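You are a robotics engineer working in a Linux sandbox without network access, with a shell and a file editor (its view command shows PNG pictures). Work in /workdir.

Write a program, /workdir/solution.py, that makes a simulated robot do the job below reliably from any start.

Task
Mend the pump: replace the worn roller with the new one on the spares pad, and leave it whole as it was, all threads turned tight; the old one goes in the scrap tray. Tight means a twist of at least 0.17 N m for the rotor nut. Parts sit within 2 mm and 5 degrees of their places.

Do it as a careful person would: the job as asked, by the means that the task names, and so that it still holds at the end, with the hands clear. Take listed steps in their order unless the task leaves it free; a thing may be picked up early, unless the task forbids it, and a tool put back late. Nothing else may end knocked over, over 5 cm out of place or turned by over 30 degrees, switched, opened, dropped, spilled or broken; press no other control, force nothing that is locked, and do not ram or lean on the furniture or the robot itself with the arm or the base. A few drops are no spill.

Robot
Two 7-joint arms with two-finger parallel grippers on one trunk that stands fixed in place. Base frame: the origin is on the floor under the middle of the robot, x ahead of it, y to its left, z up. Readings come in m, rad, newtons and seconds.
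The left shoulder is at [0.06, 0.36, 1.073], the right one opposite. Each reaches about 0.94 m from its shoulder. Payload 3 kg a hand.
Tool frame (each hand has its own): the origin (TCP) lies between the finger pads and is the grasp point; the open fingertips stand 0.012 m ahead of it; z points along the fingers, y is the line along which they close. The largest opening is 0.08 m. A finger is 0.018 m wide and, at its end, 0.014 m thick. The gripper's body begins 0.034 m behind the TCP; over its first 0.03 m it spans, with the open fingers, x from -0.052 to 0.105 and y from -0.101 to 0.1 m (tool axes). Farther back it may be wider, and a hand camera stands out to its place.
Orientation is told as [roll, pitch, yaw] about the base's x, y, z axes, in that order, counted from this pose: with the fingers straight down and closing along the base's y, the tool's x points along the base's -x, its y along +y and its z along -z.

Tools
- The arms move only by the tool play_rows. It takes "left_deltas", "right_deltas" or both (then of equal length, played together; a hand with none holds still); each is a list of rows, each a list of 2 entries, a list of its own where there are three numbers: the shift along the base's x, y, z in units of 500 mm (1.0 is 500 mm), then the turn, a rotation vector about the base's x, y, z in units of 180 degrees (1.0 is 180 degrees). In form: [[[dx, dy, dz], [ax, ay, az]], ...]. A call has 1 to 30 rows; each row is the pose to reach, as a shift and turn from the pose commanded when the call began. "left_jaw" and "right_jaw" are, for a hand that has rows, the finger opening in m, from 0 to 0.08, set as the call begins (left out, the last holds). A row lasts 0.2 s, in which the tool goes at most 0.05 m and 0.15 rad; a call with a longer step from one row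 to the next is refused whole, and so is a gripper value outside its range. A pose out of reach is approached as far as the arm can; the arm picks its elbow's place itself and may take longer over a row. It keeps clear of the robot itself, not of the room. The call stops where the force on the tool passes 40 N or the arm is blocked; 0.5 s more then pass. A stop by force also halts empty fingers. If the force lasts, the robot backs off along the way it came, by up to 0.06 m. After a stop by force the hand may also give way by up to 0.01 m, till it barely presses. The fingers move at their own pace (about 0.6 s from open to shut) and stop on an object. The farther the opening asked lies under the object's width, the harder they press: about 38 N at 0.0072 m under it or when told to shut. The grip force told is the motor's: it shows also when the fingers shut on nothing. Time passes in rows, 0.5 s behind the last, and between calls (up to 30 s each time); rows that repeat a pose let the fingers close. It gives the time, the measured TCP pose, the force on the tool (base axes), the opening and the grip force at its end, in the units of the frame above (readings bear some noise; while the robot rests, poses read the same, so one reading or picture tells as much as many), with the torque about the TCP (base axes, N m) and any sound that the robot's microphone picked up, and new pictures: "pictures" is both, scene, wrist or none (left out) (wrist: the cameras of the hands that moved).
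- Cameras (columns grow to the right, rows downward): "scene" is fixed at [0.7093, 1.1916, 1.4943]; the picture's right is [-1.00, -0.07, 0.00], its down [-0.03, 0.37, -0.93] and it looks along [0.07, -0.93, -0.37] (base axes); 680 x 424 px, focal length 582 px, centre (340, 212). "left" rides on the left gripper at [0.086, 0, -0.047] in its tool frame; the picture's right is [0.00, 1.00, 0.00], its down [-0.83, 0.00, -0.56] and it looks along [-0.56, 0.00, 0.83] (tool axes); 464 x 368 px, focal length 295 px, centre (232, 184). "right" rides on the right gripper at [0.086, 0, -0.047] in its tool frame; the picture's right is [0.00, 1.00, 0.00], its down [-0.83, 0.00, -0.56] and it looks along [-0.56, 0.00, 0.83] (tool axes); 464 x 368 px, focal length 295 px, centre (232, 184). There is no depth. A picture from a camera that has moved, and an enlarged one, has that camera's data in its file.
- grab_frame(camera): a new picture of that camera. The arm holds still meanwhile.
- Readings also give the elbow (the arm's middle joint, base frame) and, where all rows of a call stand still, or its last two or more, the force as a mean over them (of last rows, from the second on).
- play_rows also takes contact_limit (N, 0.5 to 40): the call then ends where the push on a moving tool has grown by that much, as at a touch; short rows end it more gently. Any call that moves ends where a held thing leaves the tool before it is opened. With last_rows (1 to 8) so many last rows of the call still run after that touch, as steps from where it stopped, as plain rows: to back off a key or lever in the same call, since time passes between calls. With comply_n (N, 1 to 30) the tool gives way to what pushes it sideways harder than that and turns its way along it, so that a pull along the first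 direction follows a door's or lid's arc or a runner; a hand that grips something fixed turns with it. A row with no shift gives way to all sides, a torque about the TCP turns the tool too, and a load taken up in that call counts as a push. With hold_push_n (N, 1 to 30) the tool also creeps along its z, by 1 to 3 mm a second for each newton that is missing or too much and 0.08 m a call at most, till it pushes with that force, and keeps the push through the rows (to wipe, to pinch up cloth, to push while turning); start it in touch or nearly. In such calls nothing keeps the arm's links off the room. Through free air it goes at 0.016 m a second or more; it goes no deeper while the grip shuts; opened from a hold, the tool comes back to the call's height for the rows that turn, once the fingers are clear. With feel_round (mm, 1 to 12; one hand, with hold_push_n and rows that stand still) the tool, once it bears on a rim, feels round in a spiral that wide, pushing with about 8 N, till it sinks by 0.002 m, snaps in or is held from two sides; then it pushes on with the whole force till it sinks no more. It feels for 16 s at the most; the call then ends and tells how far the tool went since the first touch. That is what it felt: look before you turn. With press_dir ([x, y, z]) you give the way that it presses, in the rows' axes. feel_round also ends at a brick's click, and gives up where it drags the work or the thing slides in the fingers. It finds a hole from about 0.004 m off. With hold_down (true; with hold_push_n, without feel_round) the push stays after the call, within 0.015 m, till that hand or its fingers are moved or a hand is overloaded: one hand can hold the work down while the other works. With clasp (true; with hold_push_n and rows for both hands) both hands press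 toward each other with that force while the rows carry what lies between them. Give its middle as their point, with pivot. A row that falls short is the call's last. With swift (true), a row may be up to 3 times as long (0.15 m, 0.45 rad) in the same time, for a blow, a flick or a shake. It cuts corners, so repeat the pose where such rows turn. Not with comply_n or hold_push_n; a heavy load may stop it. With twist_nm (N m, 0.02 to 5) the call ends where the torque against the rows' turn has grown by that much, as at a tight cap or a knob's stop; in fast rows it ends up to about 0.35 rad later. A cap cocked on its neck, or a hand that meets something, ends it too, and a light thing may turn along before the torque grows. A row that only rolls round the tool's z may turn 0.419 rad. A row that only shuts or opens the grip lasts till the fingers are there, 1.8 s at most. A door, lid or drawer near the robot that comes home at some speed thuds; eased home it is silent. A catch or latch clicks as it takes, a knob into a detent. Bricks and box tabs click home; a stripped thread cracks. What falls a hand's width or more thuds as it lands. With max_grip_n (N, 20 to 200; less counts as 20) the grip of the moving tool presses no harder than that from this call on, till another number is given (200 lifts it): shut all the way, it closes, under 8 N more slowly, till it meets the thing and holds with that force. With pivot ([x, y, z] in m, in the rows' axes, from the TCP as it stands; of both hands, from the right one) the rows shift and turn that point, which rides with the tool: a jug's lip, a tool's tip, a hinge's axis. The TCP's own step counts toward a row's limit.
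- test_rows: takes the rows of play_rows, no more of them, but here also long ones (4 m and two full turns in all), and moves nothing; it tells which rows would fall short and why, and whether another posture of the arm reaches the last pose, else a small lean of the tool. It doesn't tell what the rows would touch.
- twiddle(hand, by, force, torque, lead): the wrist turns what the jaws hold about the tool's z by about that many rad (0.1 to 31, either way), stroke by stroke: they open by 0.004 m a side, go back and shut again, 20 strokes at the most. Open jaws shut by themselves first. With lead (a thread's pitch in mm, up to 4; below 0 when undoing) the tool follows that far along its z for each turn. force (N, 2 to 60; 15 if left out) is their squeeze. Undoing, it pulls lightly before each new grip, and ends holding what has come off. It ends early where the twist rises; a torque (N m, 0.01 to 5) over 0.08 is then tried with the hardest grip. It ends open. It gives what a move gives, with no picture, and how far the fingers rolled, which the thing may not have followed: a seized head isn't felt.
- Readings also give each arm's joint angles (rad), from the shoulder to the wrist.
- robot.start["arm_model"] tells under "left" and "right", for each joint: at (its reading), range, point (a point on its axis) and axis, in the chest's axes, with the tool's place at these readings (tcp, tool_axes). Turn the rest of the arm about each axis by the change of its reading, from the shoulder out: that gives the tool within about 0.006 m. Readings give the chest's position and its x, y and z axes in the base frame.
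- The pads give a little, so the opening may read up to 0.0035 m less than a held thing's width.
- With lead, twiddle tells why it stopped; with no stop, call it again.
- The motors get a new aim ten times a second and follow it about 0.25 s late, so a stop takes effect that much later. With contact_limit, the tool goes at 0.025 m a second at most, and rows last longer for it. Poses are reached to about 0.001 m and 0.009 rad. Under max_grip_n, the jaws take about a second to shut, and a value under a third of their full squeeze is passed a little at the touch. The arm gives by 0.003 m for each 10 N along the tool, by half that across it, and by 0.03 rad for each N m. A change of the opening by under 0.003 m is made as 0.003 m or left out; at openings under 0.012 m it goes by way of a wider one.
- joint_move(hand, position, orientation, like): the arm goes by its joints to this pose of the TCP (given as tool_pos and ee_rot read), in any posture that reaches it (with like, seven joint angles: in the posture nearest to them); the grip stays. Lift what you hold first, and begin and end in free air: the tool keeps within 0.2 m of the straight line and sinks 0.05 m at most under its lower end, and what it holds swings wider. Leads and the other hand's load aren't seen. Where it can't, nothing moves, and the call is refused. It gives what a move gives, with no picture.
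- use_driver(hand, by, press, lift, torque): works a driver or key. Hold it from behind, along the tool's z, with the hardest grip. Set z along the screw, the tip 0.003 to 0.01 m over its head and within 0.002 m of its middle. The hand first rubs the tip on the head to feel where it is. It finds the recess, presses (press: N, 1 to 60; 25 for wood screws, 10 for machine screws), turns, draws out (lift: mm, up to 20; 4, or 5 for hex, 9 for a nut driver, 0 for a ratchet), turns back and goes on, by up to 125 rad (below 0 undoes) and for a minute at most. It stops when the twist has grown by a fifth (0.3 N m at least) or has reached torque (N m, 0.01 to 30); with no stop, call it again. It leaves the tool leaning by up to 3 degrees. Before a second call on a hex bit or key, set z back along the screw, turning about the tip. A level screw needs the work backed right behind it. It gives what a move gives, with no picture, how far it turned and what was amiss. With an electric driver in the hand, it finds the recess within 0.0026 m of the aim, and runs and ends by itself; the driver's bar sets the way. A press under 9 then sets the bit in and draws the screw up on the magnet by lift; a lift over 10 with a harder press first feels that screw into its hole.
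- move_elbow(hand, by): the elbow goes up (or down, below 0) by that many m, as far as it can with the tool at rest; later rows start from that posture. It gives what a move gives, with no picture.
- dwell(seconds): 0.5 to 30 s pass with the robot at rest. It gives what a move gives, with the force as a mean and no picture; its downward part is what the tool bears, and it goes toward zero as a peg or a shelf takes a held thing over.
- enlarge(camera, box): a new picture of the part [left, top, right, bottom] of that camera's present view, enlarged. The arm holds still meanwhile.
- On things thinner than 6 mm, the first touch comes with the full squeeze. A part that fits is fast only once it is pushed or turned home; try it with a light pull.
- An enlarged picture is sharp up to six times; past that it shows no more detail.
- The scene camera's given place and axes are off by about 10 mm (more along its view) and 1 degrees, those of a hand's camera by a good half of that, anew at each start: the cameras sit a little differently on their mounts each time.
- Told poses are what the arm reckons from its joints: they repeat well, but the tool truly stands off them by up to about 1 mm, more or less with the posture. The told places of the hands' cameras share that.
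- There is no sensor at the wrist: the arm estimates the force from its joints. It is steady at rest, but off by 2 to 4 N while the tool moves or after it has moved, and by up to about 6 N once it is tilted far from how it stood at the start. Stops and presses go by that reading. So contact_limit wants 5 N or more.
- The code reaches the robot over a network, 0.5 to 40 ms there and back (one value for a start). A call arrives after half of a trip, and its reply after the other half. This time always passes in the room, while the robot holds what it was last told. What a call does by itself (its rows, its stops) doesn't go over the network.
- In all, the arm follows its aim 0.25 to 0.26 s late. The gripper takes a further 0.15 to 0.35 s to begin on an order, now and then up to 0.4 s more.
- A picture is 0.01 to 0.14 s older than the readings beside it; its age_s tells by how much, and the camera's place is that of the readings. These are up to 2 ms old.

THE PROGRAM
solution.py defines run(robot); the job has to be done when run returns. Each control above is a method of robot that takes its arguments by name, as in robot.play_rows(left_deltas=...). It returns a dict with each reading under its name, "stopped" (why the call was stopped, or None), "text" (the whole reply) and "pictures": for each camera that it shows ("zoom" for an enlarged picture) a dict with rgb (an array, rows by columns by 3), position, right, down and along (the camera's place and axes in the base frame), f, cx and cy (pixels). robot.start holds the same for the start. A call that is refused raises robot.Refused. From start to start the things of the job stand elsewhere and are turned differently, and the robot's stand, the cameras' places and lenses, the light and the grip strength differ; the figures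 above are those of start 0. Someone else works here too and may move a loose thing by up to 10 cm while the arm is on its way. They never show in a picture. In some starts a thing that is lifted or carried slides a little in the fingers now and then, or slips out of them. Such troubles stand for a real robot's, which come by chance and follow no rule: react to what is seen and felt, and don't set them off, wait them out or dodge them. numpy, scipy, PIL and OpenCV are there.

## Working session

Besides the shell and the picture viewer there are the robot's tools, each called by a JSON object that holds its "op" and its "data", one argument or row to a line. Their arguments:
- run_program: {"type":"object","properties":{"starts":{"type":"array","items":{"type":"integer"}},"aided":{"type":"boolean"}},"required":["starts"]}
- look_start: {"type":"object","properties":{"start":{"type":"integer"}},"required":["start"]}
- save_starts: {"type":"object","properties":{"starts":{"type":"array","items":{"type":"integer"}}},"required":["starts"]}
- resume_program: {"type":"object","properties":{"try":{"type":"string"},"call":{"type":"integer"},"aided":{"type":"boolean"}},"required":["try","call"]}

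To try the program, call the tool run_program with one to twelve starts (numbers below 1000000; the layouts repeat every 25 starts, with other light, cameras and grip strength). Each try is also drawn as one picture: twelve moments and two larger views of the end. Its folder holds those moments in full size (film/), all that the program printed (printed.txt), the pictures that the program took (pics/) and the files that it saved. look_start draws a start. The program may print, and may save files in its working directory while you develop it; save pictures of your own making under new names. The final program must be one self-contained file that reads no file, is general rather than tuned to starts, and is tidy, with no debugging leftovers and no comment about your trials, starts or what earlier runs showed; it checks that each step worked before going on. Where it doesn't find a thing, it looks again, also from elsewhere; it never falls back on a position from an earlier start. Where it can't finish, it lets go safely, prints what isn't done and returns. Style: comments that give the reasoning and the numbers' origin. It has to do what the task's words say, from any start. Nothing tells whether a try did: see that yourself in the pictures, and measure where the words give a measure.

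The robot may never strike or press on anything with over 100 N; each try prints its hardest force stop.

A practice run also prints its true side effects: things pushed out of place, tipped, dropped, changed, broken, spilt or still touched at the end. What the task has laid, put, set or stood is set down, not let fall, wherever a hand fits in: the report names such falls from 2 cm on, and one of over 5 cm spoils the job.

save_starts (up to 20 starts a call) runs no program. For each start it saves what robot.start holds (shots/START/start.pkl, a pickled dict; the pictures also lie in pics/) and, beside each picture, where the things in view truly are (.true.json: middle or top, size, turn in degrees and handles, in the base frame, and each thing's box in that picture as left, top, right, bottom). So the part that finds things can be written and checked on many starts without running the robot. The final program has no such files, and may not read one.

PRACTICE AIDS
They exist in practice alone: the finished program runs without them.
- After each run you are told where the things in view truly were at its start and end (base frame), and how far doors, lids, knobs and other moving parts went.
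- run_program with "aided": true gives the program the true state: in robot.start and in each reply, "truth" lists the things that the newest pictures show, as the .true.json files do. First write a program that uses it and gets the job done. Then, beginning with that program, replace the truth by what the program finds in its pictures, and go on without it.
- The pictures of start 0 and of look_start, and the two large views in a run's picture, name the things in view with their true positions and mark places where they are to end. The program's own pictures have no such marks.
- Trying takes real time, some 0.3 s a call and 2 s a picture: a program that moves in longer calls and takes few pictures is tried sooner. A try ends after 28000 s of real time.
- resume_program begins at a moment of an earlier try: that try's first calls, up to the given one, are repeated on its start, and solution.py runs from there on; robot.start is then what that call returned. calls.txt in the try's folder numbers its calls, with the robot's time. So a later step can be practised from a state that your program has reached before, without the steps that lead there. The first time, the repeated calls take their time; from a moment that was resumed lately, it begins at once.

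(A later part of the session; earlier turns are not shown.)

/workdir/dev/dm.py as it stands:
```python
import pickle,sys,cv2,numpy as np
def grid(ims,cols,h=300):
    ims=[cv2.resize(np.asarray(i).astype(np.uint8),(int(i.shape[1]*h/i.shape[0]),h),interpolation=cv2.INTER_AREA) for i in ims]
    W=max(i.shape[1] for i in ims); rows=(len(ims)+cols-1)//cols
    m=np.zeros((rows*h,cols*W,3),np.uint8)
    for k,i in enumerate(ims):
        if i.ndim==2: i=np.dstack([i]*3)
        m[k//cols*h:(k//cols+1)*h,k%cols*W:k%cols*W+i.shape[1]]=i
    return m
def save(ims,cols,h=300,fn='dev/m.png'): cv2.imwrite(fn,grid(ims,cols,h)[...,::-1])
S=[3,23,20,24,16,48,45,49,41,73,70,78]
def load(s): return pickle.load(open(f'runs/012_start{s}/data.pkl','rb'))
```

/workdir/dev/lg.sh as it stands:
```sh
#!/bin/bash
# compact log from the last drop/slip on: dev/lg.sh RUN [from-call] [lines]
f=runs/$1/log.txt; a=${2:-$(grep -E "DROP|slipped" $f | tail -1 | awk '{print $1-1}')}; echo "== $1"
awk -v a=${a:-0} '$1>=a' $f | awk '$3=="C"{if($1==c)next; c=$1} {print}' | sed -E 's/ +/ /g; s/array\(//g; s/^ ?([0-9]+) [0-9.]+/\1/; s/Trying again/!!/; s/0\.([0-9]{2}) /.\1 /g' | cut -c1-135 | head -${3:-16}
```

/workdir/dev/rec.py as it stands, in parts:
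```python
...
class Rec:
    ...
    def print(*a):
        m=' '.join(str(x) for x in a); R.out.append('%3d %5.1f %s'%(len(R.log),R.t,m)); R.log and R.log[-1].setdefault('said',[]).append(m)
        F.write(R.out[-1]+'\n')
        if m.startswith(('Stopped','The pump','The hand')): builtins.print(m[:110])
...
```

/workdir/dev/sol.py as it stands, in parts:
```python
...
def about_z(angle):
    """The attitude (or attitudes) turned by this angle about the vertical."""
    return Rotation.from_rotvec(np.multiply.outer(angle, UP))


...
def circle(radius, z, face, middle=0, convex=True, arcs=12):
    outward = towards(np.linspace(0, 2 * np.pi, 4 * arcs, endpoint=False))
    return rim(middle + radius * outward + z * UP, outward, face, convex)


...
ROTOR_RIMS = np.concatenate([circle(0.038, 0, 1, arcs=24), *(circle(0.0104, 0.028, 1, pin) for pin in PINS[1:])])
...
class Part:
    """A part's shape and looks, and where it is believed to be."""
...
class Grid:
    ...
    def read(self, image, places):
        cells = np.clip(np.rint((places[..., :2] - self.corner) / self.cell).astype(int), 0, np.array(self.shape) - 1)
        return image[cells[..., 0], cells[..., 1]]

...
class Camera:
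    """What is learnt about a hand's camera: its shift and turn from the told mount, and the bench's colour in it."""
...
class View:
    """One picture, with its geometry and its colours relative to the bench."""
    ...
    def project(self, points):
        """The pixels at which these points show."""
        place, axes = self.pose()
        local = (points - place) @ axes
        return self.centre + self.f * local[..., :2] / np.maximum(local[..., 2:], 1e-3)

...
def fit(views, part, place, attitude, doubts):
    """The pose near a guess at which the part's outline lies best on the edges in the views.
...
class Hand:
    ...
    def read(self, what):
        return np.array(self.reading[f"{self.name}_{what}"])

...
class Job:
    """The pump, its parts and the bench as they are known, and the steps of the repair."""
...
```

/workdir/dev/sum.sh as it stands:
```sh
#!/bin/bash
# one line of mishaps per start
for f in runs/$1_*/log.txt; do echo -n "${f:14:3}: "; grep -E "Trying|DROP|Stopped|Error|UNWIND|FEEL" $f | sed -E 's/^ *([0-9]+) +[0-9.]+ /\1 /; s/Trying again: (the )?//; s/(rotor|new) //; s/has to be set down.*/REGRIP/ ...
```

{"op": "run_program", "data": {
  "starts": [282,283,284,285,286,287,288,289,290,291,292,293]
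}}

```text
start 282: the program ran to its end; ended at 633 s after 376 calls; force stops 0; side effects: none; picture: runs/051_start282/film.png
truly, at the start (base frame, m): roller middle [0.717, -0.006, 0.947], turned -90.0 degrees; roller middle [0.717, -0.054, 0.947], turned -90.0 degrees; roller middle [0.587, 0.105, 0.884], turned 175.0 degrees; rotor plate middle [0.696, -0.03, 0.969], turned -90.0 degrees; rotor nut middle [0.703, -0.03, 0.984], turned -90.0 degrees; pump guard middle [0.703, -0.03, 0.972], turned -90.0 degrees; worn roller middle [0.675, -0.03, 0.947], turned -90.0 degrees; scrap top [0.668, -0.23, 0.874], turned -90.0 degrees; spares pad middle [0.658, 0.15, 0.871], turned -90.0 degrees; scrap tray middle [0.668, -0.23, 0.882], turned -90.0 degrees
truly, at the end (base frame, m): roller middle [0.717, -0.006, 0.947], turned -90.0 degrees; roller middle [0.717, -0.054, 0.947], turned -90.0 degrees; roller middle [0.675, -0.03, 0.947], turned 175.0 degrees; rotor plate middle [0.696, -0.03, 0.969], turned -90.0 degrees; rotor nut middle [0.703, -0.03, 0.984], turned 148.0 degrees; pump guard middle [0.703, -0.03, 0.972], turned -90.0 degrees; worn roller middle [0.67, -0.229, 0.888], turned -90.0 degrees; scrap top [0.668, -0.23, 0.874], turned -90.0 degrees
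truly, parts that move: left lab cupboard door turns from 0 (shut) to 108 (open) degrees: 0 at the start, 0 to 0 on the way, 0 at the end; right lab cupboard door turns from 0 (shut) to 108 (open) degrees: 0 at the start, 0 to 0 on the way, 0 at the end
The pump is mended.

start 283: the program ran to its end; ended at 605 s after 359 calls; force stops 0; side effects: none; picture: runs/051_start283/film.png
truly, at the start (base frame, m): roller middle [0.717, -0.056, 0.947], turned -90.0 degrees; roller middle [0.717, -0.104, 0.947], turned -90.0 degrees; roller middle [0.584, -0.061, 0.884], turned -66.0 degrees; rotor plate middle [0.696, -0.08, 0.969], turned -90.0 degrees; rotor nut middle [0.703, -0.08, 0.984], turned -90.0 degrees; pump guard middle [0.703, -0.08, 0.972], turned -90.0 degrees; worn roller middle [0.675, -0.08, 0.947], turned -90.0 degrees; scrap top [0.668, -0.28, 0.874], turned -90.0 degrees; scrap tray middle [0.668, -0.28, 0.882], turned -90.0 degrees; spares pad middle [0.658, 0.1, 0.871], turned -90.0 degrees; peristaltic pump middle [0.695, -0.08, 0.93], turned -90.0 degrees
truly, at the end (base frame, m): roller middle [0.717, -0.056, 0.947], turned -90.0 degrees; roller middle [0.717, -0.104, 0.947], turned -90.0 degrees; roller middle [0.675, -0.08, 0.947], turned -65.0 degrees; rotor plate middle [0.696, -0.08, 0.969], turned -90.0 degrees; rotor nut middle [0.703, -0.08, 0.984], turned 119.0 degrees; pump guard middle [0.703, -0.08, 0.972], turned -91.0 degrees; worn roller middle [0.669, -0.279, 0.888], turned -90.0 degrees; scrap top [0.668, -0.28, 0.874], turned -90.0 degrees; scrap tray middle [0.668, -0.28, 0.882], turned -90.0 degrees
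truly, parts that move: left lab cupboard door turns from 0 (shut) to 108 (open) degrees: 0 at the start, 0 to 0 on the way, 0 at the end; right lab cupboard door turns from 0 (shut) to 108 (open) degrees: 0 at the start, 0 to 0 on the way, 0 at the end
The pump is mended.

start 284: the program ran to its end; ended at 664 s after 380 calls; force stops 0; side effects: none; picture: runs/051_start284/film.png
truly, at the start (base frame, m): roller middle [0.717, 0.094, 0.947], turned -90.0 degrees; roller middle [0.717, 0.046, 0.947], turned -90.0 degrees; roller middle [0.715, 0.347, 0.884], turned -115.0 degrees; rotor plate middle [0.696, 0.07, 0.969], turned -90.0 degrees; rotor nut middle [0.703, 0.07, 0.984], turned -90.0 degrees; pump guard middle [0.703, 0.07, 0.972], turned -90.0 degrees; worn roller middle [0.675, 0.07, 0.947], turned -90.0 degrees; scrap top [0.668, -0.13, 0.874], turned -90.0 degrees; spares pad middle [0.658, 0.25, 0.871], turned -90.0 degrees; scrap tray middle [0.668, -0.13, 0.882], turned -90.0 degrees; peristaltic pump middle [0.695, 0.07, 0.93], turned -90.0 degrees
truly, at the end (base frame, m): roller middle [0.716, 0.094, 0.947], turned -90.0 degrees; roller middle [0.716, 0.046, 0.947], turned -90.0 degrees; roller middle [0.675, 0.07, 0.947], turned 95.0 degrees; rotor plate middle [0.695, 0.07, 0.969], turned -90.0 degrees; rotor nut middle [0.703, 0.07, 0.984], turned 156.0 degrees; pump guard middle [0.703, 0.07, 0.972], turned -89.0 degrees; worn roller middle [0.67, -0.131, 0.888], turned -90.0 degrees; scrap top [0.668, -0.13, 0.874], turned -90.0 degrees
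truly, parts that move: left lab cupboard door turns from 0 (shut) to 108 (open) degrees: 0 at the start, 0 to 0 on the way, 0 at the end; right lab cupboard door turns from 0 (shut) to 108 (open) degrees: 0 at the start, 0 to 0 on the way, 0 at the end
The pump is mended.

start 285: the program ran to its end; ended at 758 s after 450 calls; force stops 0; side effects: none; picture: runs/051_start285/film.png
truly, at the start (base frame, m): roller middle [0.717, 0.044, 0.947], turned -90.0 degrees; roller middle [0.717, -0.004, 0.947], turned -90.0 degrees; roller middle [0.606, 0.219, 0.886], turned -72.0 degrees; rotor plate middle [0.696, 0.02, 0.969], turned -90.0 degrees; rotor nut middle [0.703, 0.02, 0.984], turned -90.0 degrees; pump guard middle [0.703, 0.02, 0.972], turned -90.0 degrees; worn roller middle [0.675, 0.02, 0.947], turned -90.0 degrees; scrap top [0.668, -0.18, 0.874], turned -90.0 degrees; scrap tray middle [0.668, -0.18, 0.882], turned -90.0 degrees; spares pad middle [0.649, 0.196, 0.871], turned -97.0 degrees
truly, at the end (base frame, m): roller middle [0.717, -0.004, 0.947], turned -90.0 degrees; roller middle [0.675, 0.02, 0.947], turned -72.0 degrees; rotor plate middle [0.695, 0.02, 0.969], turned -90.0 degrees; rotor nut middle [0.703, 0.02, 0.984], turned 150.0 degrees; pump guard middle [0.703, 0.02, 0.972], turned -103.0 degrees; worn roller middle [0.669, -0.179, 0.888], turned -89.0 degrees; scrap top [0.668, -0.18, 0.874], turned -90.0 degrees
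truly, parts that move: left lab cupboard door turns from 0 (shut) to 108 (open) degrees: 0 at the start, 0 to 0 on the way, 0 at the end; right lab cupboard door turns from 0 (shut) to 108 (open) degrees: 0 at the start, 0 to 0 on the way, 0 at the end
The pump is mended.

start 286: the program ran to its end; ended at 652 s after 380 calls; force stops 0; side effects: none; picture: runs/051_start286/film.png
truly, at the start (base frame, m): roller middle [0.767, -0.006, 0.947], turned -90.0 degrees; roller middle [0.767, -0.054, 0.947], turned -90.0 degrees; roller middle [0.696, 0.078, 0.884], turned 15.0 degrees; rotor plate middle [0.746, -0.03, 0.969], turned -90.0 degrees; rotor nut middle [0.753, -0.03, 0.984], turned -90.0 degrees; pump guard middle [0.753, -0.03, 0.972], turned -90.0 degrees; worn roller middle [0.725, -0.03, 0.947], turned -90.0 degrees; scrap top [0.718, -0.23, 0.874], turned -90.0 degrees; spares pad middle [0.708, 0.15, 0.871], turned -90.0 degrees
truly, at the end (base frame, m): roller middle [0.767, -0.006, 0.947], turned -90.0 degrees; roller middle [0.767, -0.055, 0.947], turned -90.0 degrees; roller middle [0.725, -0.03, 0.947], turned 74.0 degrees; rotor plate middle [0.746, -0.03, 0.969], turned -90.0 degrees; rotor nut middle [0.753, -0.03, 0.984], turned 144.0 degrees; pump guard middle [0.753, -0.03, 0.972], turned -90.0 degrees; worn roller middle [0.72, -0.23, 0.888], turned -50.0 degrees; scrap top [0.719, -0.23, 0.874], turned -90.0 degrees
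truly, parts that move: right lab cupboard door turns from 0 (shut) to 108 (open) degrees: 0 at the start, 0 to 0 on the way, 0 at the end; left lab cupboard door turns from 0 (shut) to 108 (open) degrees: 0 at the start, 0 to 0 on the way, 0 at the end
The pump is mended.

start 287: the program ran to its end; ended at 664 s after 391 calls; force stops 0; side effects: none; picture: runs/051_start287/film.png
truly, at the start (base frame, m): roller middle [0.717, -0.056, 0.947], turned -90.0 degrees; roller middle [0.717, -0.104, 0.947], turned -90.0 degrees; roller middle [0.722, 0.083, 0.884], turned -35.0 degrees; rotor plate middle [0.696, -0.08, 0.969], turned -90.0 degrees; rotor nut middle [0.703, -0.08, 0.984], turned -90.0 degrees; pump guard middle [0.703, -0.08, 0.972], turned -90.0 degrees; worn roller middle [0.675, -0.08, 0.947], turned -90.0 degrees; scrap top [0.668, -0.28, 0.874], turned -90.0 degrees; scrap tray middle [0.668, -0.28, 0.882], turned -90.0 degrees; peristaltic pump middle [0.695, -0.08, 0.93], turned -90.0 degrees; spares pad middle [0.658, 0.1, 0.871], turned -90.0 degrees
truly, at the end (base frame, m): roller middle [0.717, -0.056, 0.947], turned -90.0 degrees; roller middle [0.717, -0.104, 0.947], turned -90.0 degrees; roller middle [0.675, -0.08, 0.947], turned -75.0 degrees; rotor plate middle [0.696, -0.08, 0.969], turned -90.0 degrees; rotor nut middle [0.703, -0.08, 0.984], turned -90.0 degrees; pump guard middle [0.703, -0.08, 0.972], turned -90.0 degrees; worn roller middle [0.669, -0.281, 0.888], turned -104.0 degrees; scrap top [0.669, -0.28, 0.874], turned -90.0 degrees; scrap tray middle [0.669, -0.28, 0.882], turned -90.0 degrees
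truly, parts that move: left lab cupboard door turns from 0 (shut) to 108 (open) degrees: 0 at the start, 0 to 0 on the way, 0 at the end; right lab cupboard door turns from 0 (shut) to 108 (open) degrees: 0 at the start, 0 to 0 on the way, 0 at the end
The pump is mended.

start 288: the program ran to its end; ended at 712 s after 412 calls; force stops 0; side effects: none; picture: runs/051_start288/film.png
truly, at the start (base frame, m): roller middle [0.717, -0.056, 0.947], turned -90.0 degrees; roller middle [0.717, -0.104, 0.947], turned -90.0 degrees; roller middle [0.745, 0.088, 0.884], turned -171.0 degrees; rotor plate middle [0.696, -0.08, 0.969], turned -90.0 degrees; rotor nut middle [0.703, -0.08, 0.984], turned -90.0 degrees; pump guard middle [0.703, -0.08, 0.972], turned -90.0 degrees; worn roller middle [0.675, -0.08, 0.947], turned -90.0 degrees; scrap top [0.668, -0.28, 0.874], turned -90.0 degrees; scrap tray middle [0.668, -0.28, 0.882], turned -90.0 degrees; spares pad middle [0.658, 0.1, 0.871], turned -90.0 degrees
truly, at the end (base frame, m): roller middle [0.717, -0.056, 0.947], turned -90.0 degrees; roller middle [0.717, -0.104, 0.947], turned -90.0 degrees; roller middle [0.675, -0.08, 0.947], turned 159.0 degrees; rotor plate middle [0.696, -0.08, 0.969], turned -90.0 degrees; rotor nut middle [0.703, -0.08, 0.984], turned 146.0 degrees; pump guard middle [0.703, -0.08, 0.972], turned -90.0 degrees; worn roller middle [0.67, -0.28, 0.888], turned -89.0 degrees; scrap top [0.669, -0.28, 0.874], turned -90.0 degrees; scrap tray middle [0.669, -0.28, 0.882], turned -90.0 degrees
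truly, parts that move: left lab cupboard door turns from 0 (shut) to 108 (open) degrees: 0 at the start, 0 to 0 on the way, 0 at the end; right lab cupboard door turns from 0 (shut) to 108 (open) degrees: 0 at the start, 0 to 0 on the way, 0 at the end
The pump is mended.

start 289: the program ran to its end; ended at 632 s after 369 calls; force stops 0; side effects: none; picture: runs/051_start289/film.png
truly, at the start (base frame, m): roller middle [0.717, 0.144, 0.947], turned -90.0 degrees; roller middle [0.717, 0.096, 0.947], turned -90.0 degrees; roller middle [0.761, 0.404, 0.884], turned -140.0 degrees; rotor plate middle [0.696, 0.12, 0.969], turned -90.0 degrees; rotor nut middle [0.703, 0.12, 0.984], turned -90.0 degrees; pump guard middle [0.703, 0.12, 0.972], turned -90.0 degrees; worn roller middle [0.675, 0.12, 0.947], turned -90.0 degrees; scrap top [0.668, -0.08, 0.874], turned -90.0 degrees; spares pad middle [0.658, 0.3, 0.871], turned -90.0 degrees
truly, at the end (base frame, m): roller middle [0.717, 0.144, 0.947], turned -90.0 degrees; roller middle [0.716, 0.096, 0.947], turned -90.0 degrees; roller middle [0.675, 0.12, 0.947], turned -60.0 degrees; rotor plate middle [0.695, 0.12, 0.969], turned -90.0 degrees; rotor nut middle [0.703, 0.12, 0.984], turned 160.0 degrees; pump guard middle [0.703, 0.12, 0.972], turned -90.0 degrees; worn roller middle [0.67, -0.081, 0.888], turned -90.0 degrees; scrap top [0.669, -0.081, 0.874], turned -90.0 degrees; spares pad middle [0.658, 0.3, 0.871], turned -90.0 degrees
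truly, parts that move: left lab cupboard door turns from 0 (shut) to 108 (open) degrees: 0 at the start, 0 to 0 on the way, 0 at the end; right lab cupboard door turns from 0 (shut) to 108 (open) degrees: 0 at the start, 0 to 0 on the way, 0 at the end
The pump is mended.

start 290: the program ran to its end; ended at 640 s after 368 calls; force stops 0; side effects: none; picture: runs/051_start290/film.png
truly, at the start (base frame, m): roller middle [0.717, 0.144, 0.947], turned -90.0 degrees; roller middle [0.717, 0.096, 0.947], turned -90.0 degrees; roller middle [0.613, 0.391, 0.884], turned -53.0 degrees; rotor plate middle [0.696, 0.12, 0.969], turned -90.0 degrees; rotor nut middle [0.703, 0.12, 0.984], turned -90.0 degrees; pump guard middle [0.703, 0.12, 0.972], turned -90.0 degrees; worn roller middle [0.675, 0.12, 0.947], turned -90.0 degrees; scrap top [0.668, -0.08, 0.874], turned -90.0 degrees; scrap tray middle [0.668, -0.08, 0.882], turned -90.0 degrees
truly, at the end (base frame, m): roller middle [0.717, 0.144, 0.947], turned -90.0 degrees; roller middle [0.717, 0.096, 0.947], turned -90.0 degrees; roller middle [0.675, 0.12, 0.947], turned -53.0 degrees; rotor plate middle [0.696, 0.12, 0.969], turned -90.0 degrees; rotor nut middle [0.703, 0.12, 0.984], turned -178.0 degrees; pump guard middle [0.703, 0.12, 0.972], turned -90.0 degrees; worn roller middle [0.67, -0.082, 0.888], turned -91.0 degrees; scrap top [0.668, -0.08, 0.874], turned -90.0 degrees; spares pad middle [0.658, 0.3, 0.871], turned -90.0 degrees
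truly, parts that move: left lab cupboard door turns from 0 (shut) to 108 (open) degrees: 0 at the start, 0 to 0 on the way, 0 at the end; right lab cupboard door turns from 0 (shut) to 108 (open) degrees: 0 at the start, 0 to 0 on the way, 0 at the end
The pump is mended.

start 291: the program ran to its end; ended at 779 s after 462 calls; force stops 0; side effects: none; picture: runs/051_start291/film.png
truly, at the start (base frame, m): roller middle [0.717, 0.044, 0.947], turned -90.0 degrees; roller middle [0.717, -0.004, 0.947], turned -90.0 degrees; roller middle [0.825, 0.15, 0.884], turned 96.0 degrees; rotor plate middle [0.696, 0.02, 0.969], turned -90.0 degrees; rotor nut middle [0.703, 0.02, 0.984], turned -90.0 degrees; pump guard middle [0.703, 0.02, 0.972], turned -90.0 degrees; worn roller middle [0.675, 0.02, 0.947], turned -90.0 degrees; scrap top [0.668, -0.18, 0.874], turned -90.0 degrees; scrap tray middle [0.668, -0.18, 0.882], turned -90.0 degrees; spares pad middle [0.658, 0.2, 0.871], turned -90.0 degrees; peristaltic pump middle [0.695, 0.02, 0.93], turned -90.0 degrees
truly, at the end (base frame, m): roller middle [0.717, 0.044, 0.947], turned -90.0 degrees; roller middle [0.675, 0.019, 0.947], turned 97.0 degrees; rotor plate middle [0.696, 0.02, 0.969], turned -90.0 degrees; rotor nut middle [0.703, 0.02, 0.984], turned 155.0 degrees; pump guard middle [0.703, 0.02, 0.972], turned -89.0 degrees; worn roller middle [0.67, -0.18, 0.888], turned -68.0 degrees; scrap top [0.669, -0.18, 0.874], turned -90.0 degrees
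truly, parts that move: left lab cupboard door turns from 0 (shut) to 108 (open) degrees: 0 at the start, 0 to 0 on the way, 0 at the end; right lab cupboard door turns from 0 (shut) to 108 (open) degrees: 0 at the start, 0 to 0 on the way, 0 at the end
The pump is mended.

start 292: the program ran to its end; ended at 635 s after 354 calls; force stops 0; side effects: none; picture: runs/051_start292/film.png
truly, at the start (base frame, m): roller middle [0.717, 0.044, 0.947], turned -90.0 degrees; roller middle [0.717, -0.004, 0.947], turned -90.0 degrees; roller middle [0.737, 0.264, 0.884], turned 170.0 degrees; rotor plate middle [0.696, 0.02, 0.969], turned -90.0 degrees; rotor nut middle [0.703, 0.02, 0.984], turned -90.0 degrees; pump guard middle [0.703, 0.02, 0.972], turned -90.0 degrees; worn roller middle [0.675, 0.02, 0.947], turned -90.0 degrees; scrap top [0.668, -0.18, 0.874], turned -90.0 degrees; scrap tray middle [0.668, -0.18, 0.882], turned -90.0 degrees; spares pad middle [0.658, 0.2, 0.871], turned -90.0 degrees; peristaltic pump middle [0.695, 0.02, 0.93], turned -90.0 degrees
truly, at the end (base frame, m): roller middle [0.717, 0.044, 0.947], turned -90.0 degrees; roller middle [0.675, 0.02, 0.947], turned -101.0 degrees; rotor plate middle [0.695, 0.02, 0.969], turned -90.0 degrees; rotor nut middle [0.703, 0.02, 0.984], turned 157.0 degrees; pump guard middle [0.703, 0.02, 0.972], turned -90.0 degrees; worn roller middle [0.669, -0.179, 0.888], turned -90.0 degrees; scrap top [0.668, -0.18, 0.874], turned -90.0 degrees
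truly, parts that move: left lab cupboard door turns from 0 (shut) to 108 (open) degrees: 0 at the start, 0 to 0 on the way, 0 at the end; right lab cupboard door turns from 0 (shut) to 108 (open) degrees: 0 at the start, 0 to 0 on the way, 0 at the end
The pump is mended.

start 293: the program ran to its end; ended at 640 s after 367 calls; force stops 0; side effects: none; picture: runs/051_start293/film.png
truly, at the start (base frame, m): roller middle [0.817, 0.144, 0.947], turned -90.0 degrees; roller middle [0.817, 0.096, 0.947], turned -90.0 degrees; roller middle [0.7, 0.225, 0.884], turned -161.0 degrees; rotor plate middle [0.796, 0.12, 0.969], turned -90.0 degrees; rotor nut middle [0.803, 0.12, 0.984], turned -90.0 degrees; pump guard middle [0.803, 0.12, 0.972], turned -90.0 degrees; worn roller middle [0.775, 0.12, 0.947], turned -90.0 degrees; scrap top [0.768, -0.08, 0.874], turned -90.0 degrees; spares pad middle [0.758, 0.3, 0.871], turned -90.0 degrees
truly, at the end (base frame, m): roller middle [0.817, 0.144, 0.947], turned -90.0 degrees; roller middle [0.817, 0.096, 0.947], turned -90.0 degrees; roller middle [0.775, 0.12, 0.947], turned -151.0 degrees; rotor plate middle [0.796, 0.12, 0.969], turned -90.0 degrees; rotor nut middle [0.803, 0.12, 0.984], turned 155.0 degrees; pump guard middle [0.803, 0.12, 0.972], turned -90.0 degrees; worn roller middle [0.771, -0.078, 0.888], turned -90.0 degrees; scrap top [0.768, -0.08, 0.874], turned -90.0 degrees
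truly, parts that move: left lab cupboard door turns from 0 (shut) to 108 (open) degrees: 0 at the start, 0 to 0 on the way, 0 at the end; right lab cupboard door turns from 0 (shut) to 108 (open) degrees: 0 at the start, 0 to 0 on the way, 0 at the end
The pump is mended.
```

```bash
cd /workdir; dev/sum.sh 051
```

```text
282: 
283: 
284: 190 roller REGRIP;
285: 191 roller MOVED;213 FEEL stopped in row 8 (left hand): it sank and;247 plate stopped 28 mm short of its seat;397 guard SLIP;
286: 
287: 125 nut SLIP;223 FEEL stopped in row 8 (right hand): it sank an;
288: 189 roller REGRIP;378 guard REGRIP;
289: 
290: 
291: 259 nut MOVED;284 nut SLIP;304 nut SLIP;325 nut SLIP;
292: 
293: 
```

```bash
cd /workdir; dev/lg.sh 051_start285 185 22; python3 - <<'E'
import sys,pickle,numpy as np,cv2; sys.path.insert(0,'dev')
from dm import save
D=pickle.load(open('runs/051_start285/data.pkl','rb')); L=D['log']
ims=[(i+1,p['rgb']) for i,l in enumerate(L) if 397<=i+1<=412 and l['call']=='grab_frame' for p in l['rep']['pictures'].values()]
print([i for i,_ in ims])
from PIL import Image
import glob
f=sorted(glob.glob('runs/051_start285/film/*')); print(f[-4:])
save([m for _,m in ims][:3]+[np.array(Image.open(x).convert('RGB')) for x in f[-2:]],3,480)
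E
```

```text
== 051_start285
188 E new roller 61:17 83:25 ([0.6066, .22 , 0.8888]), [-0.25, 0. , 0.97]))
188 P new roller [0.603 .22 0.901] [ 0. -15. -0.] cost .29 0.29
191 M new roller [0.608 0.2191 0.8753] d[-2.1 -0.9] yaw 0.000 q0.45
191 !!: the new roller is no longer where it was.
194 M rotor [0.7055 .02 0.9335] d[1.1 0.6] yaw -0.003 q0.87
198 E new roller 62:18 80:24 ([0.607 , 0.2191, 0.8861]), [-0.22, 0.01, 0.97]))
198 P new roller [0.604 0.219 0.899] [ 0. -13. -1.] cost .28 0.28
201 M new roller [0.6083 0.2193 0.8725] d[-1.8 0.3] yaw 0.000 q0.74
212 L new roller 34.4 34.3
213 FEEL stopped in row 8 (left hand): it sank and bears again, or is held from two sides; the commanded pose is now the measured one [
219 G new roller 0.9614 None
223 M rotor [0.7031 0.0195 0.9335] d[-2.4 -0.5] yaw 0.013 q0.75
224 M new roller [0.6753 0.0199 0.9335] d[0.2 0.8] yaw 0.013 q0.63
226 M rotor [0.7035 0.0197 0.9335] d[0.4 0.2] yaw 0.015 q0.79
230 E rotor plate 91:72/80:56 ([0.7593, 0.1421, 0.8785]), [0., 0., 1.]))
230 P rotor plate [0.759 0.142 .89 ] [-100. 0. 0.] cost .31 0.31
233 M rotor plate [0.7597 0.1443 0.8705] d[0.5 2.1] yaw -1.743 q0.91
242 H -0.3 [ 1.2 -0.1 -0.4] q0.62
247 L rotor plate 28.3 28.2
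247 !!: the rotor plate stopped 28 mm short of its seat.
248 P rotor plate [0.641 0.192 0.892] [0. 0. 0.] [0.641 0.192 0.898] [0. 0. 0.] cost .20 0.20
256 M rotor [0.7029 0.0201 0.9335] d[-0.6 0.4] yaw -0.001 q0.81
[401, 403, 405]
['runs/051_start285/film/08_383s.png', 'runs/051_start285/film/09_479s.png', 'runs/051_start285/film/10_659s.png', 'runs/051_start285/film/11_758s.png']
```

View /workdir/dev/m.png

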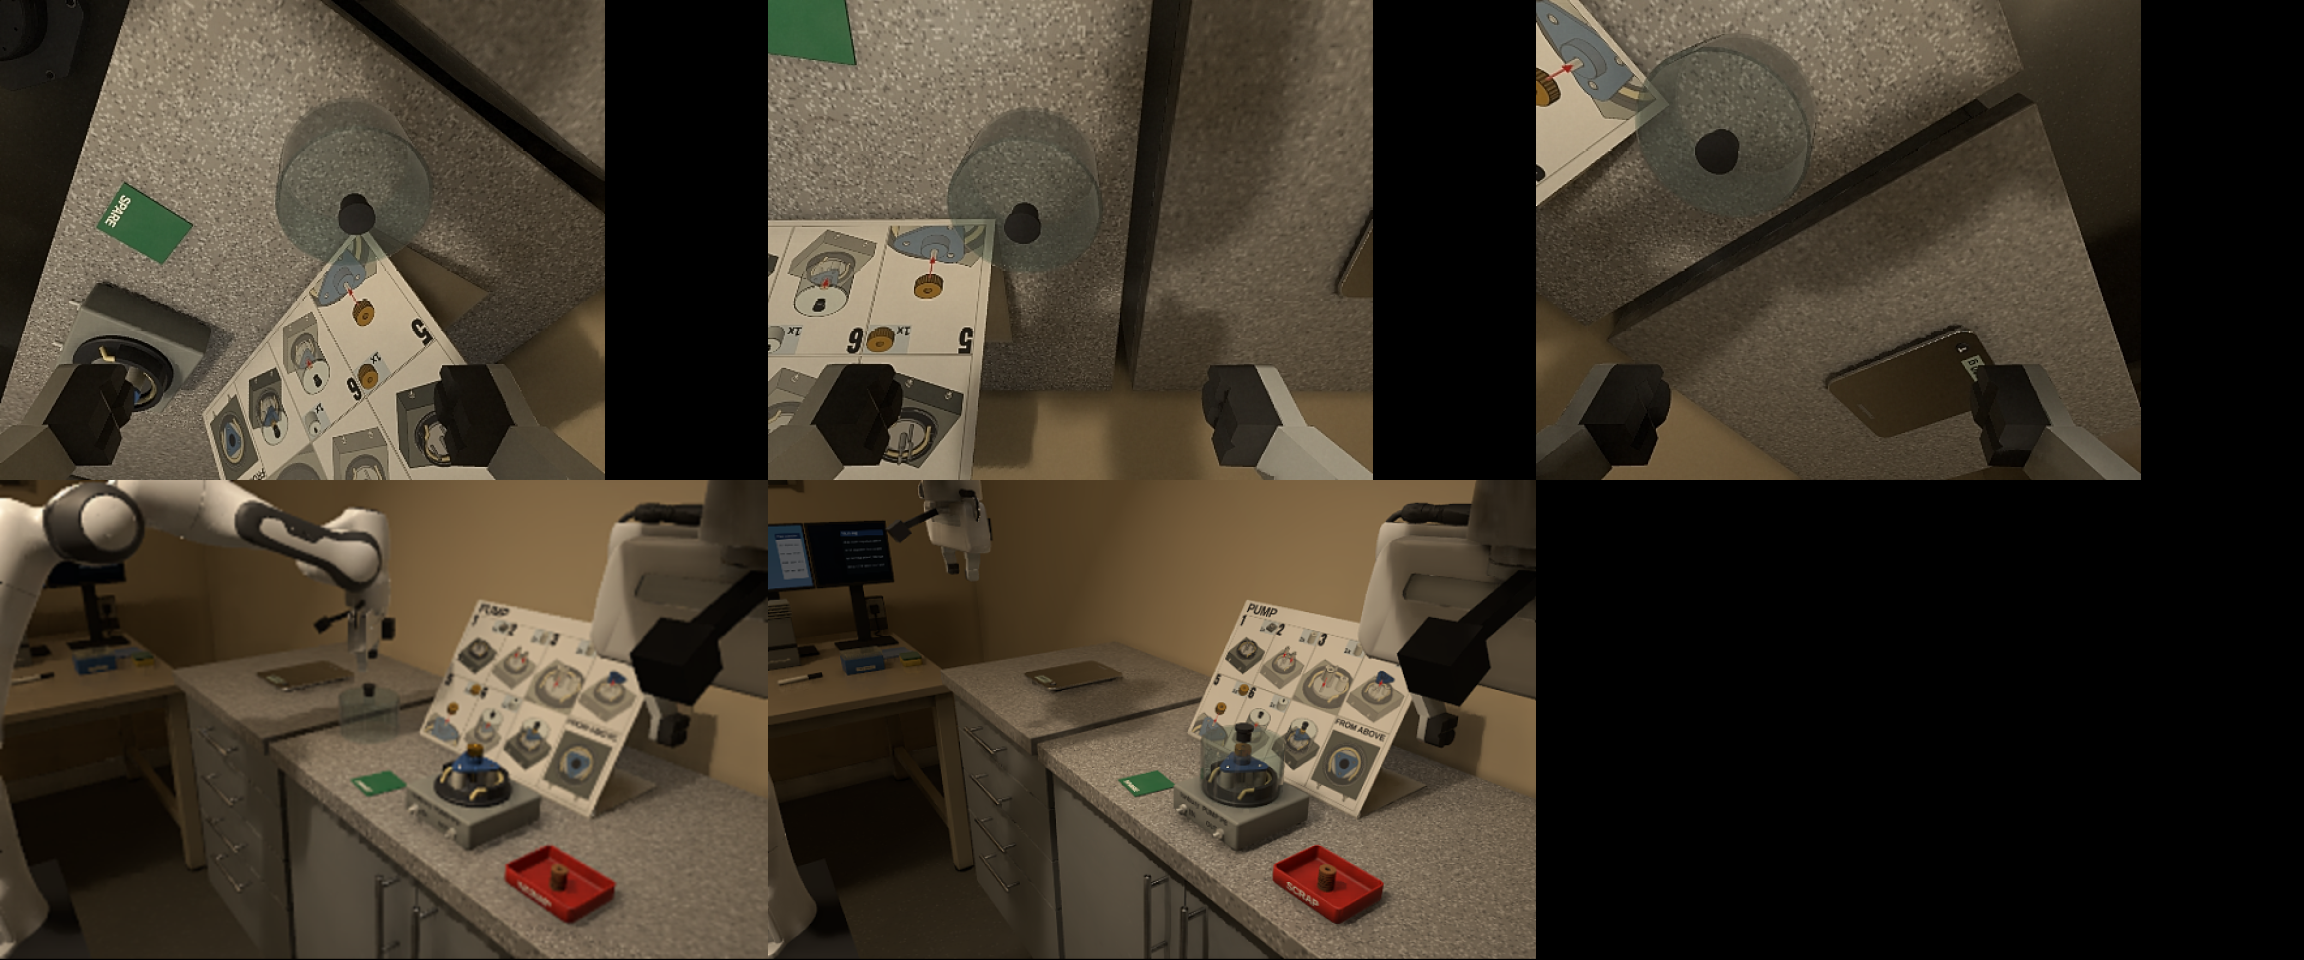

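```bash
cd /workdir; cat > dev/t_rm.py <<'E'
import glob,re,numpy as np,sys
for b in sys.argv[1:]:
  for f in sorted(glob.glob(f'runs/{b}_*/log.txt')):
    T=open(f).read(); o=[]
    M=re.findall(r'(\d+) +[\d.]+ M rotor \[ *(\S+) +(\S+) .*? yaw (\S+) q(\S+)',T)
    for c,x,y,yaw,q in M:
        x,y=float(x),float(y); dx=(x-0.703+0.025)%0.05-0.025; dy=(y-0.02+0.025)%0.05-0.025
        o.append('%5.1f,%4.1f,%3d'%(dx*1000,dy*1000,float(yaw)*1000))
    print(f[14:17],'F' if 'FEEL' in T else ' ',' |'.join(o[:6]))
E
python3 dev/t_rm.py 049 051
```

```text
270 F   0.7,-0.1,  7 |  0.9, 0.1,  3 |  0.6,-0.1,  4 |  0.4, 0.0,  5
271 F   0.2,-1.1,  5 |  0.6,-0.5,  1 |  0.2,-0.9,  4 |  0.3,-0.9,  7
272    -0.5,-0.7,  2 | -0.5,-0.7,  0 | -0.2,-0.7,  1 | -0.2,-0.6, -2
273    -0.6, 0.2, 16 | -0.6,-0.3, -5 | -0.5, 0.8,  0 | -1.0,-0.0, -3
274     0.4, 0.8,  9 |  0.8, 0.9, -2 |  0.3, 0.3, -1 |  0.4, 0.2,  9 |  0.3, 0.4,  8
275     0.3, 0.3,  3 |  0.4,-0.0,  5 |  0.1, 0.2,  3 |  0.3, 0.1,  4
276    -0.7, 0.5, 10 |  0.0, 0.4,  2 |  0.3, 0.9,  4 | -0.8,-0.2,  0 | -0.2,-0.3,  9
277     0.5,-0.1, -3 |  0.3,-0.1,  0 |  0.5,-0.1,  2 |  0.3,-0.1,  0
278     0.2, 0.3,  7 |  0.0, 0.5,  0 |  0.1, 0.1,  6 |  0.0, 0.1,  6
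279    -1.0,-0.5, -9 | -1.3,-0.4, -9 | -1.3,-0.9,  8 | -1.3,-0.8, -3
280    -0.5,-0.1,  5 |  0.0,-0.2, -2 | -0.6,-0.1,  1 | -0.5, 0.1,  0
281     0.3,-0.1,  0 | -0.1,-0.0, -3 | -0.1,-0.1, -4 | -0.3,-0.2, -3
282     0.2, 0.6,  5 |  0.4, 0.5,  8 |  0.0, 0.5,  2 |  0.1, 0.4,  3
283    -0.3, 1.6, 11 | -0.1, 1.5, 10 | -0.1, 1.4,  2 |  0.0, 1.5,  3
284    -0.6,-0.3, -1 | -0.5,-0.5, -4 | -0.2,-0.4,  4 | -0.4,-0.3,  3 | -0.1, 0.1,  0
285 F   0.9,-0.1,  9 |  1.4,-0.5, 15 |  1.4,-0.6, -3 |  2.5, 0.0, -3 |  0.1,-0.5, 13 |  0.5,-0.3, 15
286    -0.3,-0.8, -5 | -0.7,-0.6,-14 | -0.2,-0.7,-12 | -0.3,-0.8,-18
287 F   0.0,-0.9,  1 |  1.5,-1.2,  4 |  0.1,-1.6,  5 |  0.1,-1.9,  8
288    -0.6,-0.2, -2 | -1.1,-0.2,-12 | -1.1,-0.4,-10 | -1.1,-0.2,-16 | -1.0,-0.3,  4
289    -0.8,-0.5, -1 | -1.3,-0.6, -3 | -1.0,-0.5, -4 | -1.0,-0.5, -1
290    -0.1, 0.1,  7 | -0.6, 0.3, -4 | -0.5, 0.1,  2 | -0.2, 0.3,  2
291    -0.8,-0.7, 11 | -1.3,-0.7, -3 | -0.1, 0.1, 17 | -0.8, 0.4, 14 | -0.6, 0.3, 18
292    -0.6,-0.4, 12 | -1.0, 0.0, -5 | -0.3, 0.1, -7 |  0.0,-0.4, 15 | -0.3,-0.3,  1
293    -0.3,-0.7, -1 | -0.4,-0.6, -1 | -0.2,-0.5,  0 | -0.2,-0.6,  0
```

```bash
cd /workdir; cat > dev/t_ro.py <<'E'
import sys,pickle,re,numpy as np,cv2; sys.path.insert(0,'dev')
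import sol; from dm import save
def cases(run):
    D=pickle.load(open(f'runs/{run}/data.pkl','rb')); L=D['log']
    for i,l in enumerate(L):
        for s in l.get('said',[]):
            m=re.match(r'M rotor \[ *(\S+) +(\S+) +(\S+?) *\] d.* yaw (\S+)',s)
            if m:
                c=sol.Camera(); c.mount=l['mount']; c.white=l['white']
                yield i+1,l['tag'],sol.View(l['rep']['pictures']['zoom'],c),np.array([float(m[k]) for k in (1,2,3)]),float(m[4])
if __name__=='__main__':
    ims=[]
    for a in sys.argv[1:]:
        run,cs=a.split(':')
        for c,tag,v,p,yaw in cases(run):
            if str(c) in cs.split(','):
                im=cv2.resize(v.rgb,None,fx=1.3,fy=1.3); im=np.uint8(np.clip(im*1.5,0,255))
                for q in (v.project(p+sol.about_z(yaw).apply(sol.ROTOR_RIMS[...,:3].reshape(-1,3)))+0.5)*1.3-0.5: cv2.circle(im,tuple(np.int32(q*16)),12,(0,255,0),-1,cv2.LINE_AA,4)
                ims.append(im); print(c,v.rgb.shape)
    save(ims,2,620)
E
grep "M rotor \[" runs/051_start287/log.txt | cut -c1-4 | tr '\n' ' '; python3 dev/t_ro.py 051_start285:194,223 051_start287:$(grep "M rotor \[" runs/051_start287/log.txt | awk 'NR==2||NR==3{printf $1","}')
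```

```text
175  202  233  236  194 (368, 464, 3)
223 (368, 464, 3)
202 (368, 464, 3)
233 (368, 464, 3)
```

View /workdir/dev/m.png

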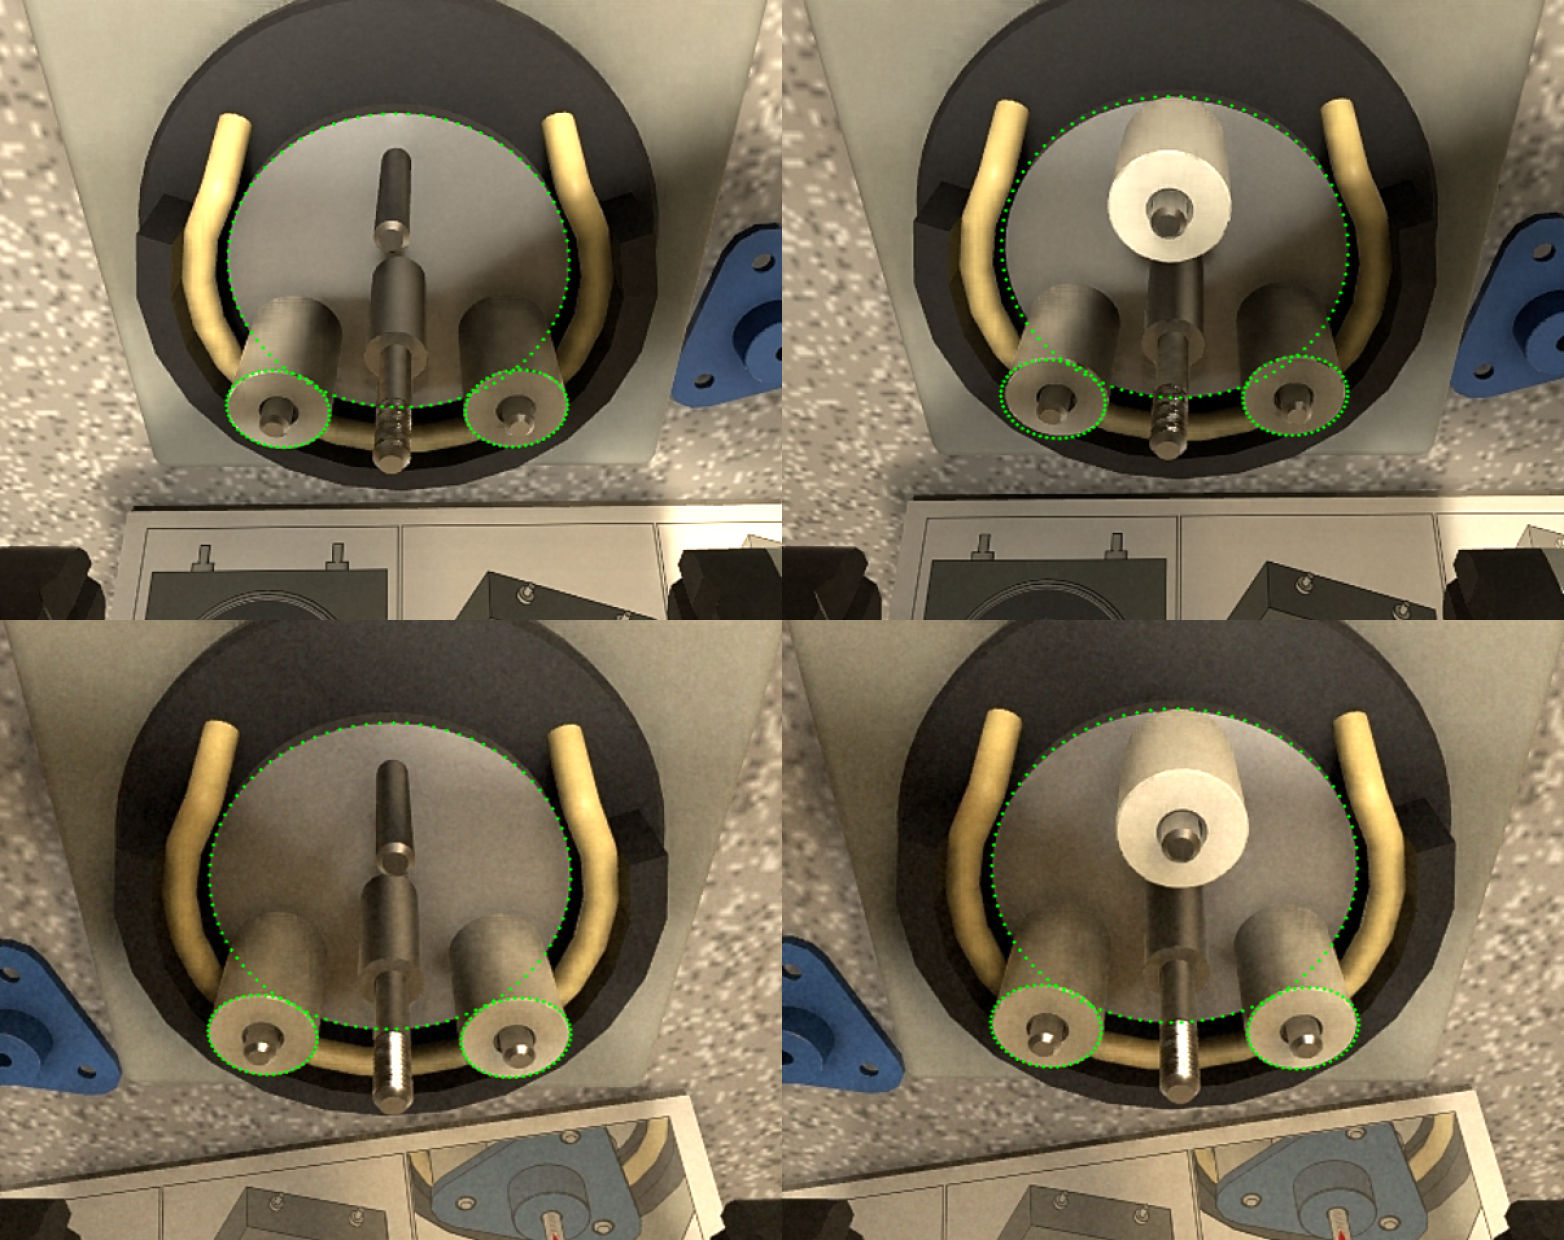

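```bash
cd /workdir; cat > /tmp/t.py <<'E'
import sys; sys.path.insert(0,'/workdir/dev'); from t_ro import *
J=sol.Job.__new__(sol.Job)
rotor=sol.Part("rotor", sol.ROTOR_RIMS, radius=0.039, height=0.034, seat=0.063, keyed=True, colour=sol.PALE, blob=())
for run in sys.argv[1:]:
    L=pickle.load(open(f'runs/{run}/data.pkl','rb'))['log']
    for c,tag,v,p,yaw in cases(run):
        f=sol.fit([v],rotor,p,sol.about_z(yaw),(0.003,0.003,0.004,0,0,0.04))
        l=L[c-1]; h=l['args']['camera']; r=l['rep']; pr=L[c-2]; rows=pr['args'].get(h+'_deltas')
        off=lambda p:np.round(np.array([(p[0]-0.703+0.025)%0.05-0.025,(p[1]-0.02+0.025)%0.05-0.025,p[2]-0.933])*1000,1)
        print(run[-3:],c,h[0],off(p),off(f.place),'age',r['pictures']['zoom'].get('age_s'),np.round(np.array(rows[-1][0])*500),len(rows),np.round((np.array(r[h+'_tool_pos'])-pr['rep'][h+'_tool_pos'])*1000,1),np.round(r[h+'_joint angles'][:3],2),np.round(np.array(r[h+'_ee_rot'])*1000))
E
python3 /tmp/t.py 051_start285 051_start287 051_start291
```

```text
Traceback (most recent call last):
  File "/tmp/t.py", line 10, in <module>
    print(run[-3:],c,h[0],off(p),off(f.place),'age',r['pictures']['zoom'].get('age_s'),np.round(np.array(rows[-1][0])*500),len(rows),np.round((np.array(r[h+'_tool_pos'])-pr['rep'][h+'_tool_pos'])*1000,1),np.round(r[h+'_joint angles'][:3],2),np.round(np.array(r[h+'_ee_rot'])*1000))
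                                                                                                                                                        ~^^^^^^^^^^^^^^^
KeyError: 'right_tool_pos'
```

```bash
cd /workdir; python3 - <<'E'
s=open('/tmp/t.py').read()
s=s.replace("np.round((np.array(r[h+'_tool_pos'])-pr['rep'][h+'_tool_pos'])*1000,1),","").replace("r[h+'_joint angles']","pr['rep'][h+'_joint angles']").replace("r[h+'_ee_rot']","pr['rep'][h+'_ee_rot']")
s=s.replace("print(run[-3:]","R=sol.Rotation.from_euler('xyz',pr['rep'][h+'_ee_rot']); print(np.round(R.inv().apply(v.told_place-pr['rep'][h+'_tool_pos'])*1000,1),run[-3:]")
open('/tmp/t.py','w').write(s)
E
python3 /tmp/t.py 051_start285 051_start287 051_start291
```

```text
[-86.3  -0.2  47.6] 285 153 r [ 0.9 -0.1  0.5] [ 0.5 -0.1 -0.1] age 0.107 [ 93. 258. -68.] 23 [0.35 0.72 0.29] [   0.   -5. 3136.]
[-85.2   0.2  48. ] 285 155 r [ 1.4 -0.5  0.5] [ 2.  -0.5 -0.3] age 0.108 [1. 1. 0.] 23 [ 0.67  0.72 -0.22] [-4.  2. -7.]
[-85.8   0.1  47.5] 285 184 l [ 1.4 -0.6  0.5] [ 1.6 -0.7  0.3] age 0.112 [ 254. -430. -201.] 14 [0.22 0.66 0.38] [ 5.  4. 12.]
[-85.4  -0.1  47.5] 285 194 l [2.5 0.  0.5] [ 2.3 -0.   0.8] age 0.13 [ 111. -201.    2.] 6 [0.21 0.66 0.4 ] [ 4.  2. -4.]
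[-85.4   0.3  47.5] 285 223 l [ 0.1 -0.5  0.5] [ 1.4 -0.3 -1.2] age 0.111 [28. -1.  1.] 1 [0.23 0.66 0.36] [ 0. -3. -5.]
[-85.3   0.3  47.2] 285 226 l [ 0.5 -0.3  0.5] [ 1.3 -0.1 -1.1] age 0.141 [-3. -0.  0.] 1 [0.23 0.65 0.36] [ 0. -4. 12.]
[-85.6   0.1  47.3] 285 256 l [-0.1  0.1  0.5] [ 1.4 -0.2 -1.4] age 0.112 [  62. -172.    1.] 5 [0.26 0.64 0.31] [ 2.  2. 19.]
[-86.3  -0.7  48. ] 287 175 r [ 0.  -0.9 -0.2] [ 0.5 -0.9 -1.1] age 0.091 [ 94. 259. -70.] 8 [0.36 0.52 0.07] [-2.  3. -5.]
[-85.8  -0.4  48.3] 287 202 r [ 1.5 -1.2 -0.2] [ 1.6 -1.2 -0.4] age 0.089 [ 34. 201.   0.] 6 [0.36 0.52 0.07] [-4.  0.  7.]
[-86.1  -1.2  48.3] 287 233 r [ 0.1 -1.6 -0.2] [ 0.6 -1.6 -0.8] age 0.095 [28.  0.  1.] 1 [0.36 0.52 0.06] [-2.  3.  5.]
[-86.5  -1.2  48.2] 287 236 r [ 0.1 -1.9 -0.2] [ 0.6 -1.8 -1. ] age 0.092 [-1. -1.  0.] 1 [0.36 0.51 0.06] [ 1. -9.  5.]
[-85.1   0.3  47.8] 291 158 r [-0.8 -0.7 -0.3] [-1.1 -0.7 -0.7] age 0.017 [ 94. 261. -68.] 23 [0.29 0.74 0.38] [    5.     0. -3135.]
[-86.5  -0.   47.9] 291 160 r [-1.3 -0.7 -0.3] [-0.9 -0.7 -0.8] age 0.046 [-0. -1.  1.] 23 [ 0.61  0.71 -0.12] [-5.  5. -2.]
[-86.1  -0.2  47.4] 291 188 l [-0.1  0.1 -0.3] [-0.1  0.1 -0.2] age 0.044 [ 252. -431. -202.] 14 [0.4  0.63 0.13] [ 4.  5. -2.]
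[-86.1  -0.   47.2] 291 218 l [-0.8  0.4 -0.3] [-0.4  0.5 -0.8] age 0.02 [29.  0.  1.] 1 [0.42 0.62 0.09] [ 5.  5. 12.]
[-86.   -0.3  47.4] 291 221 l [-0.6  0.3 -0.3] [-0.5  0.3 -0.6] age 0.027 [-1.  1.  0.] 1 [0.42 0.61 0.09] [-2.  0. 12.]
```

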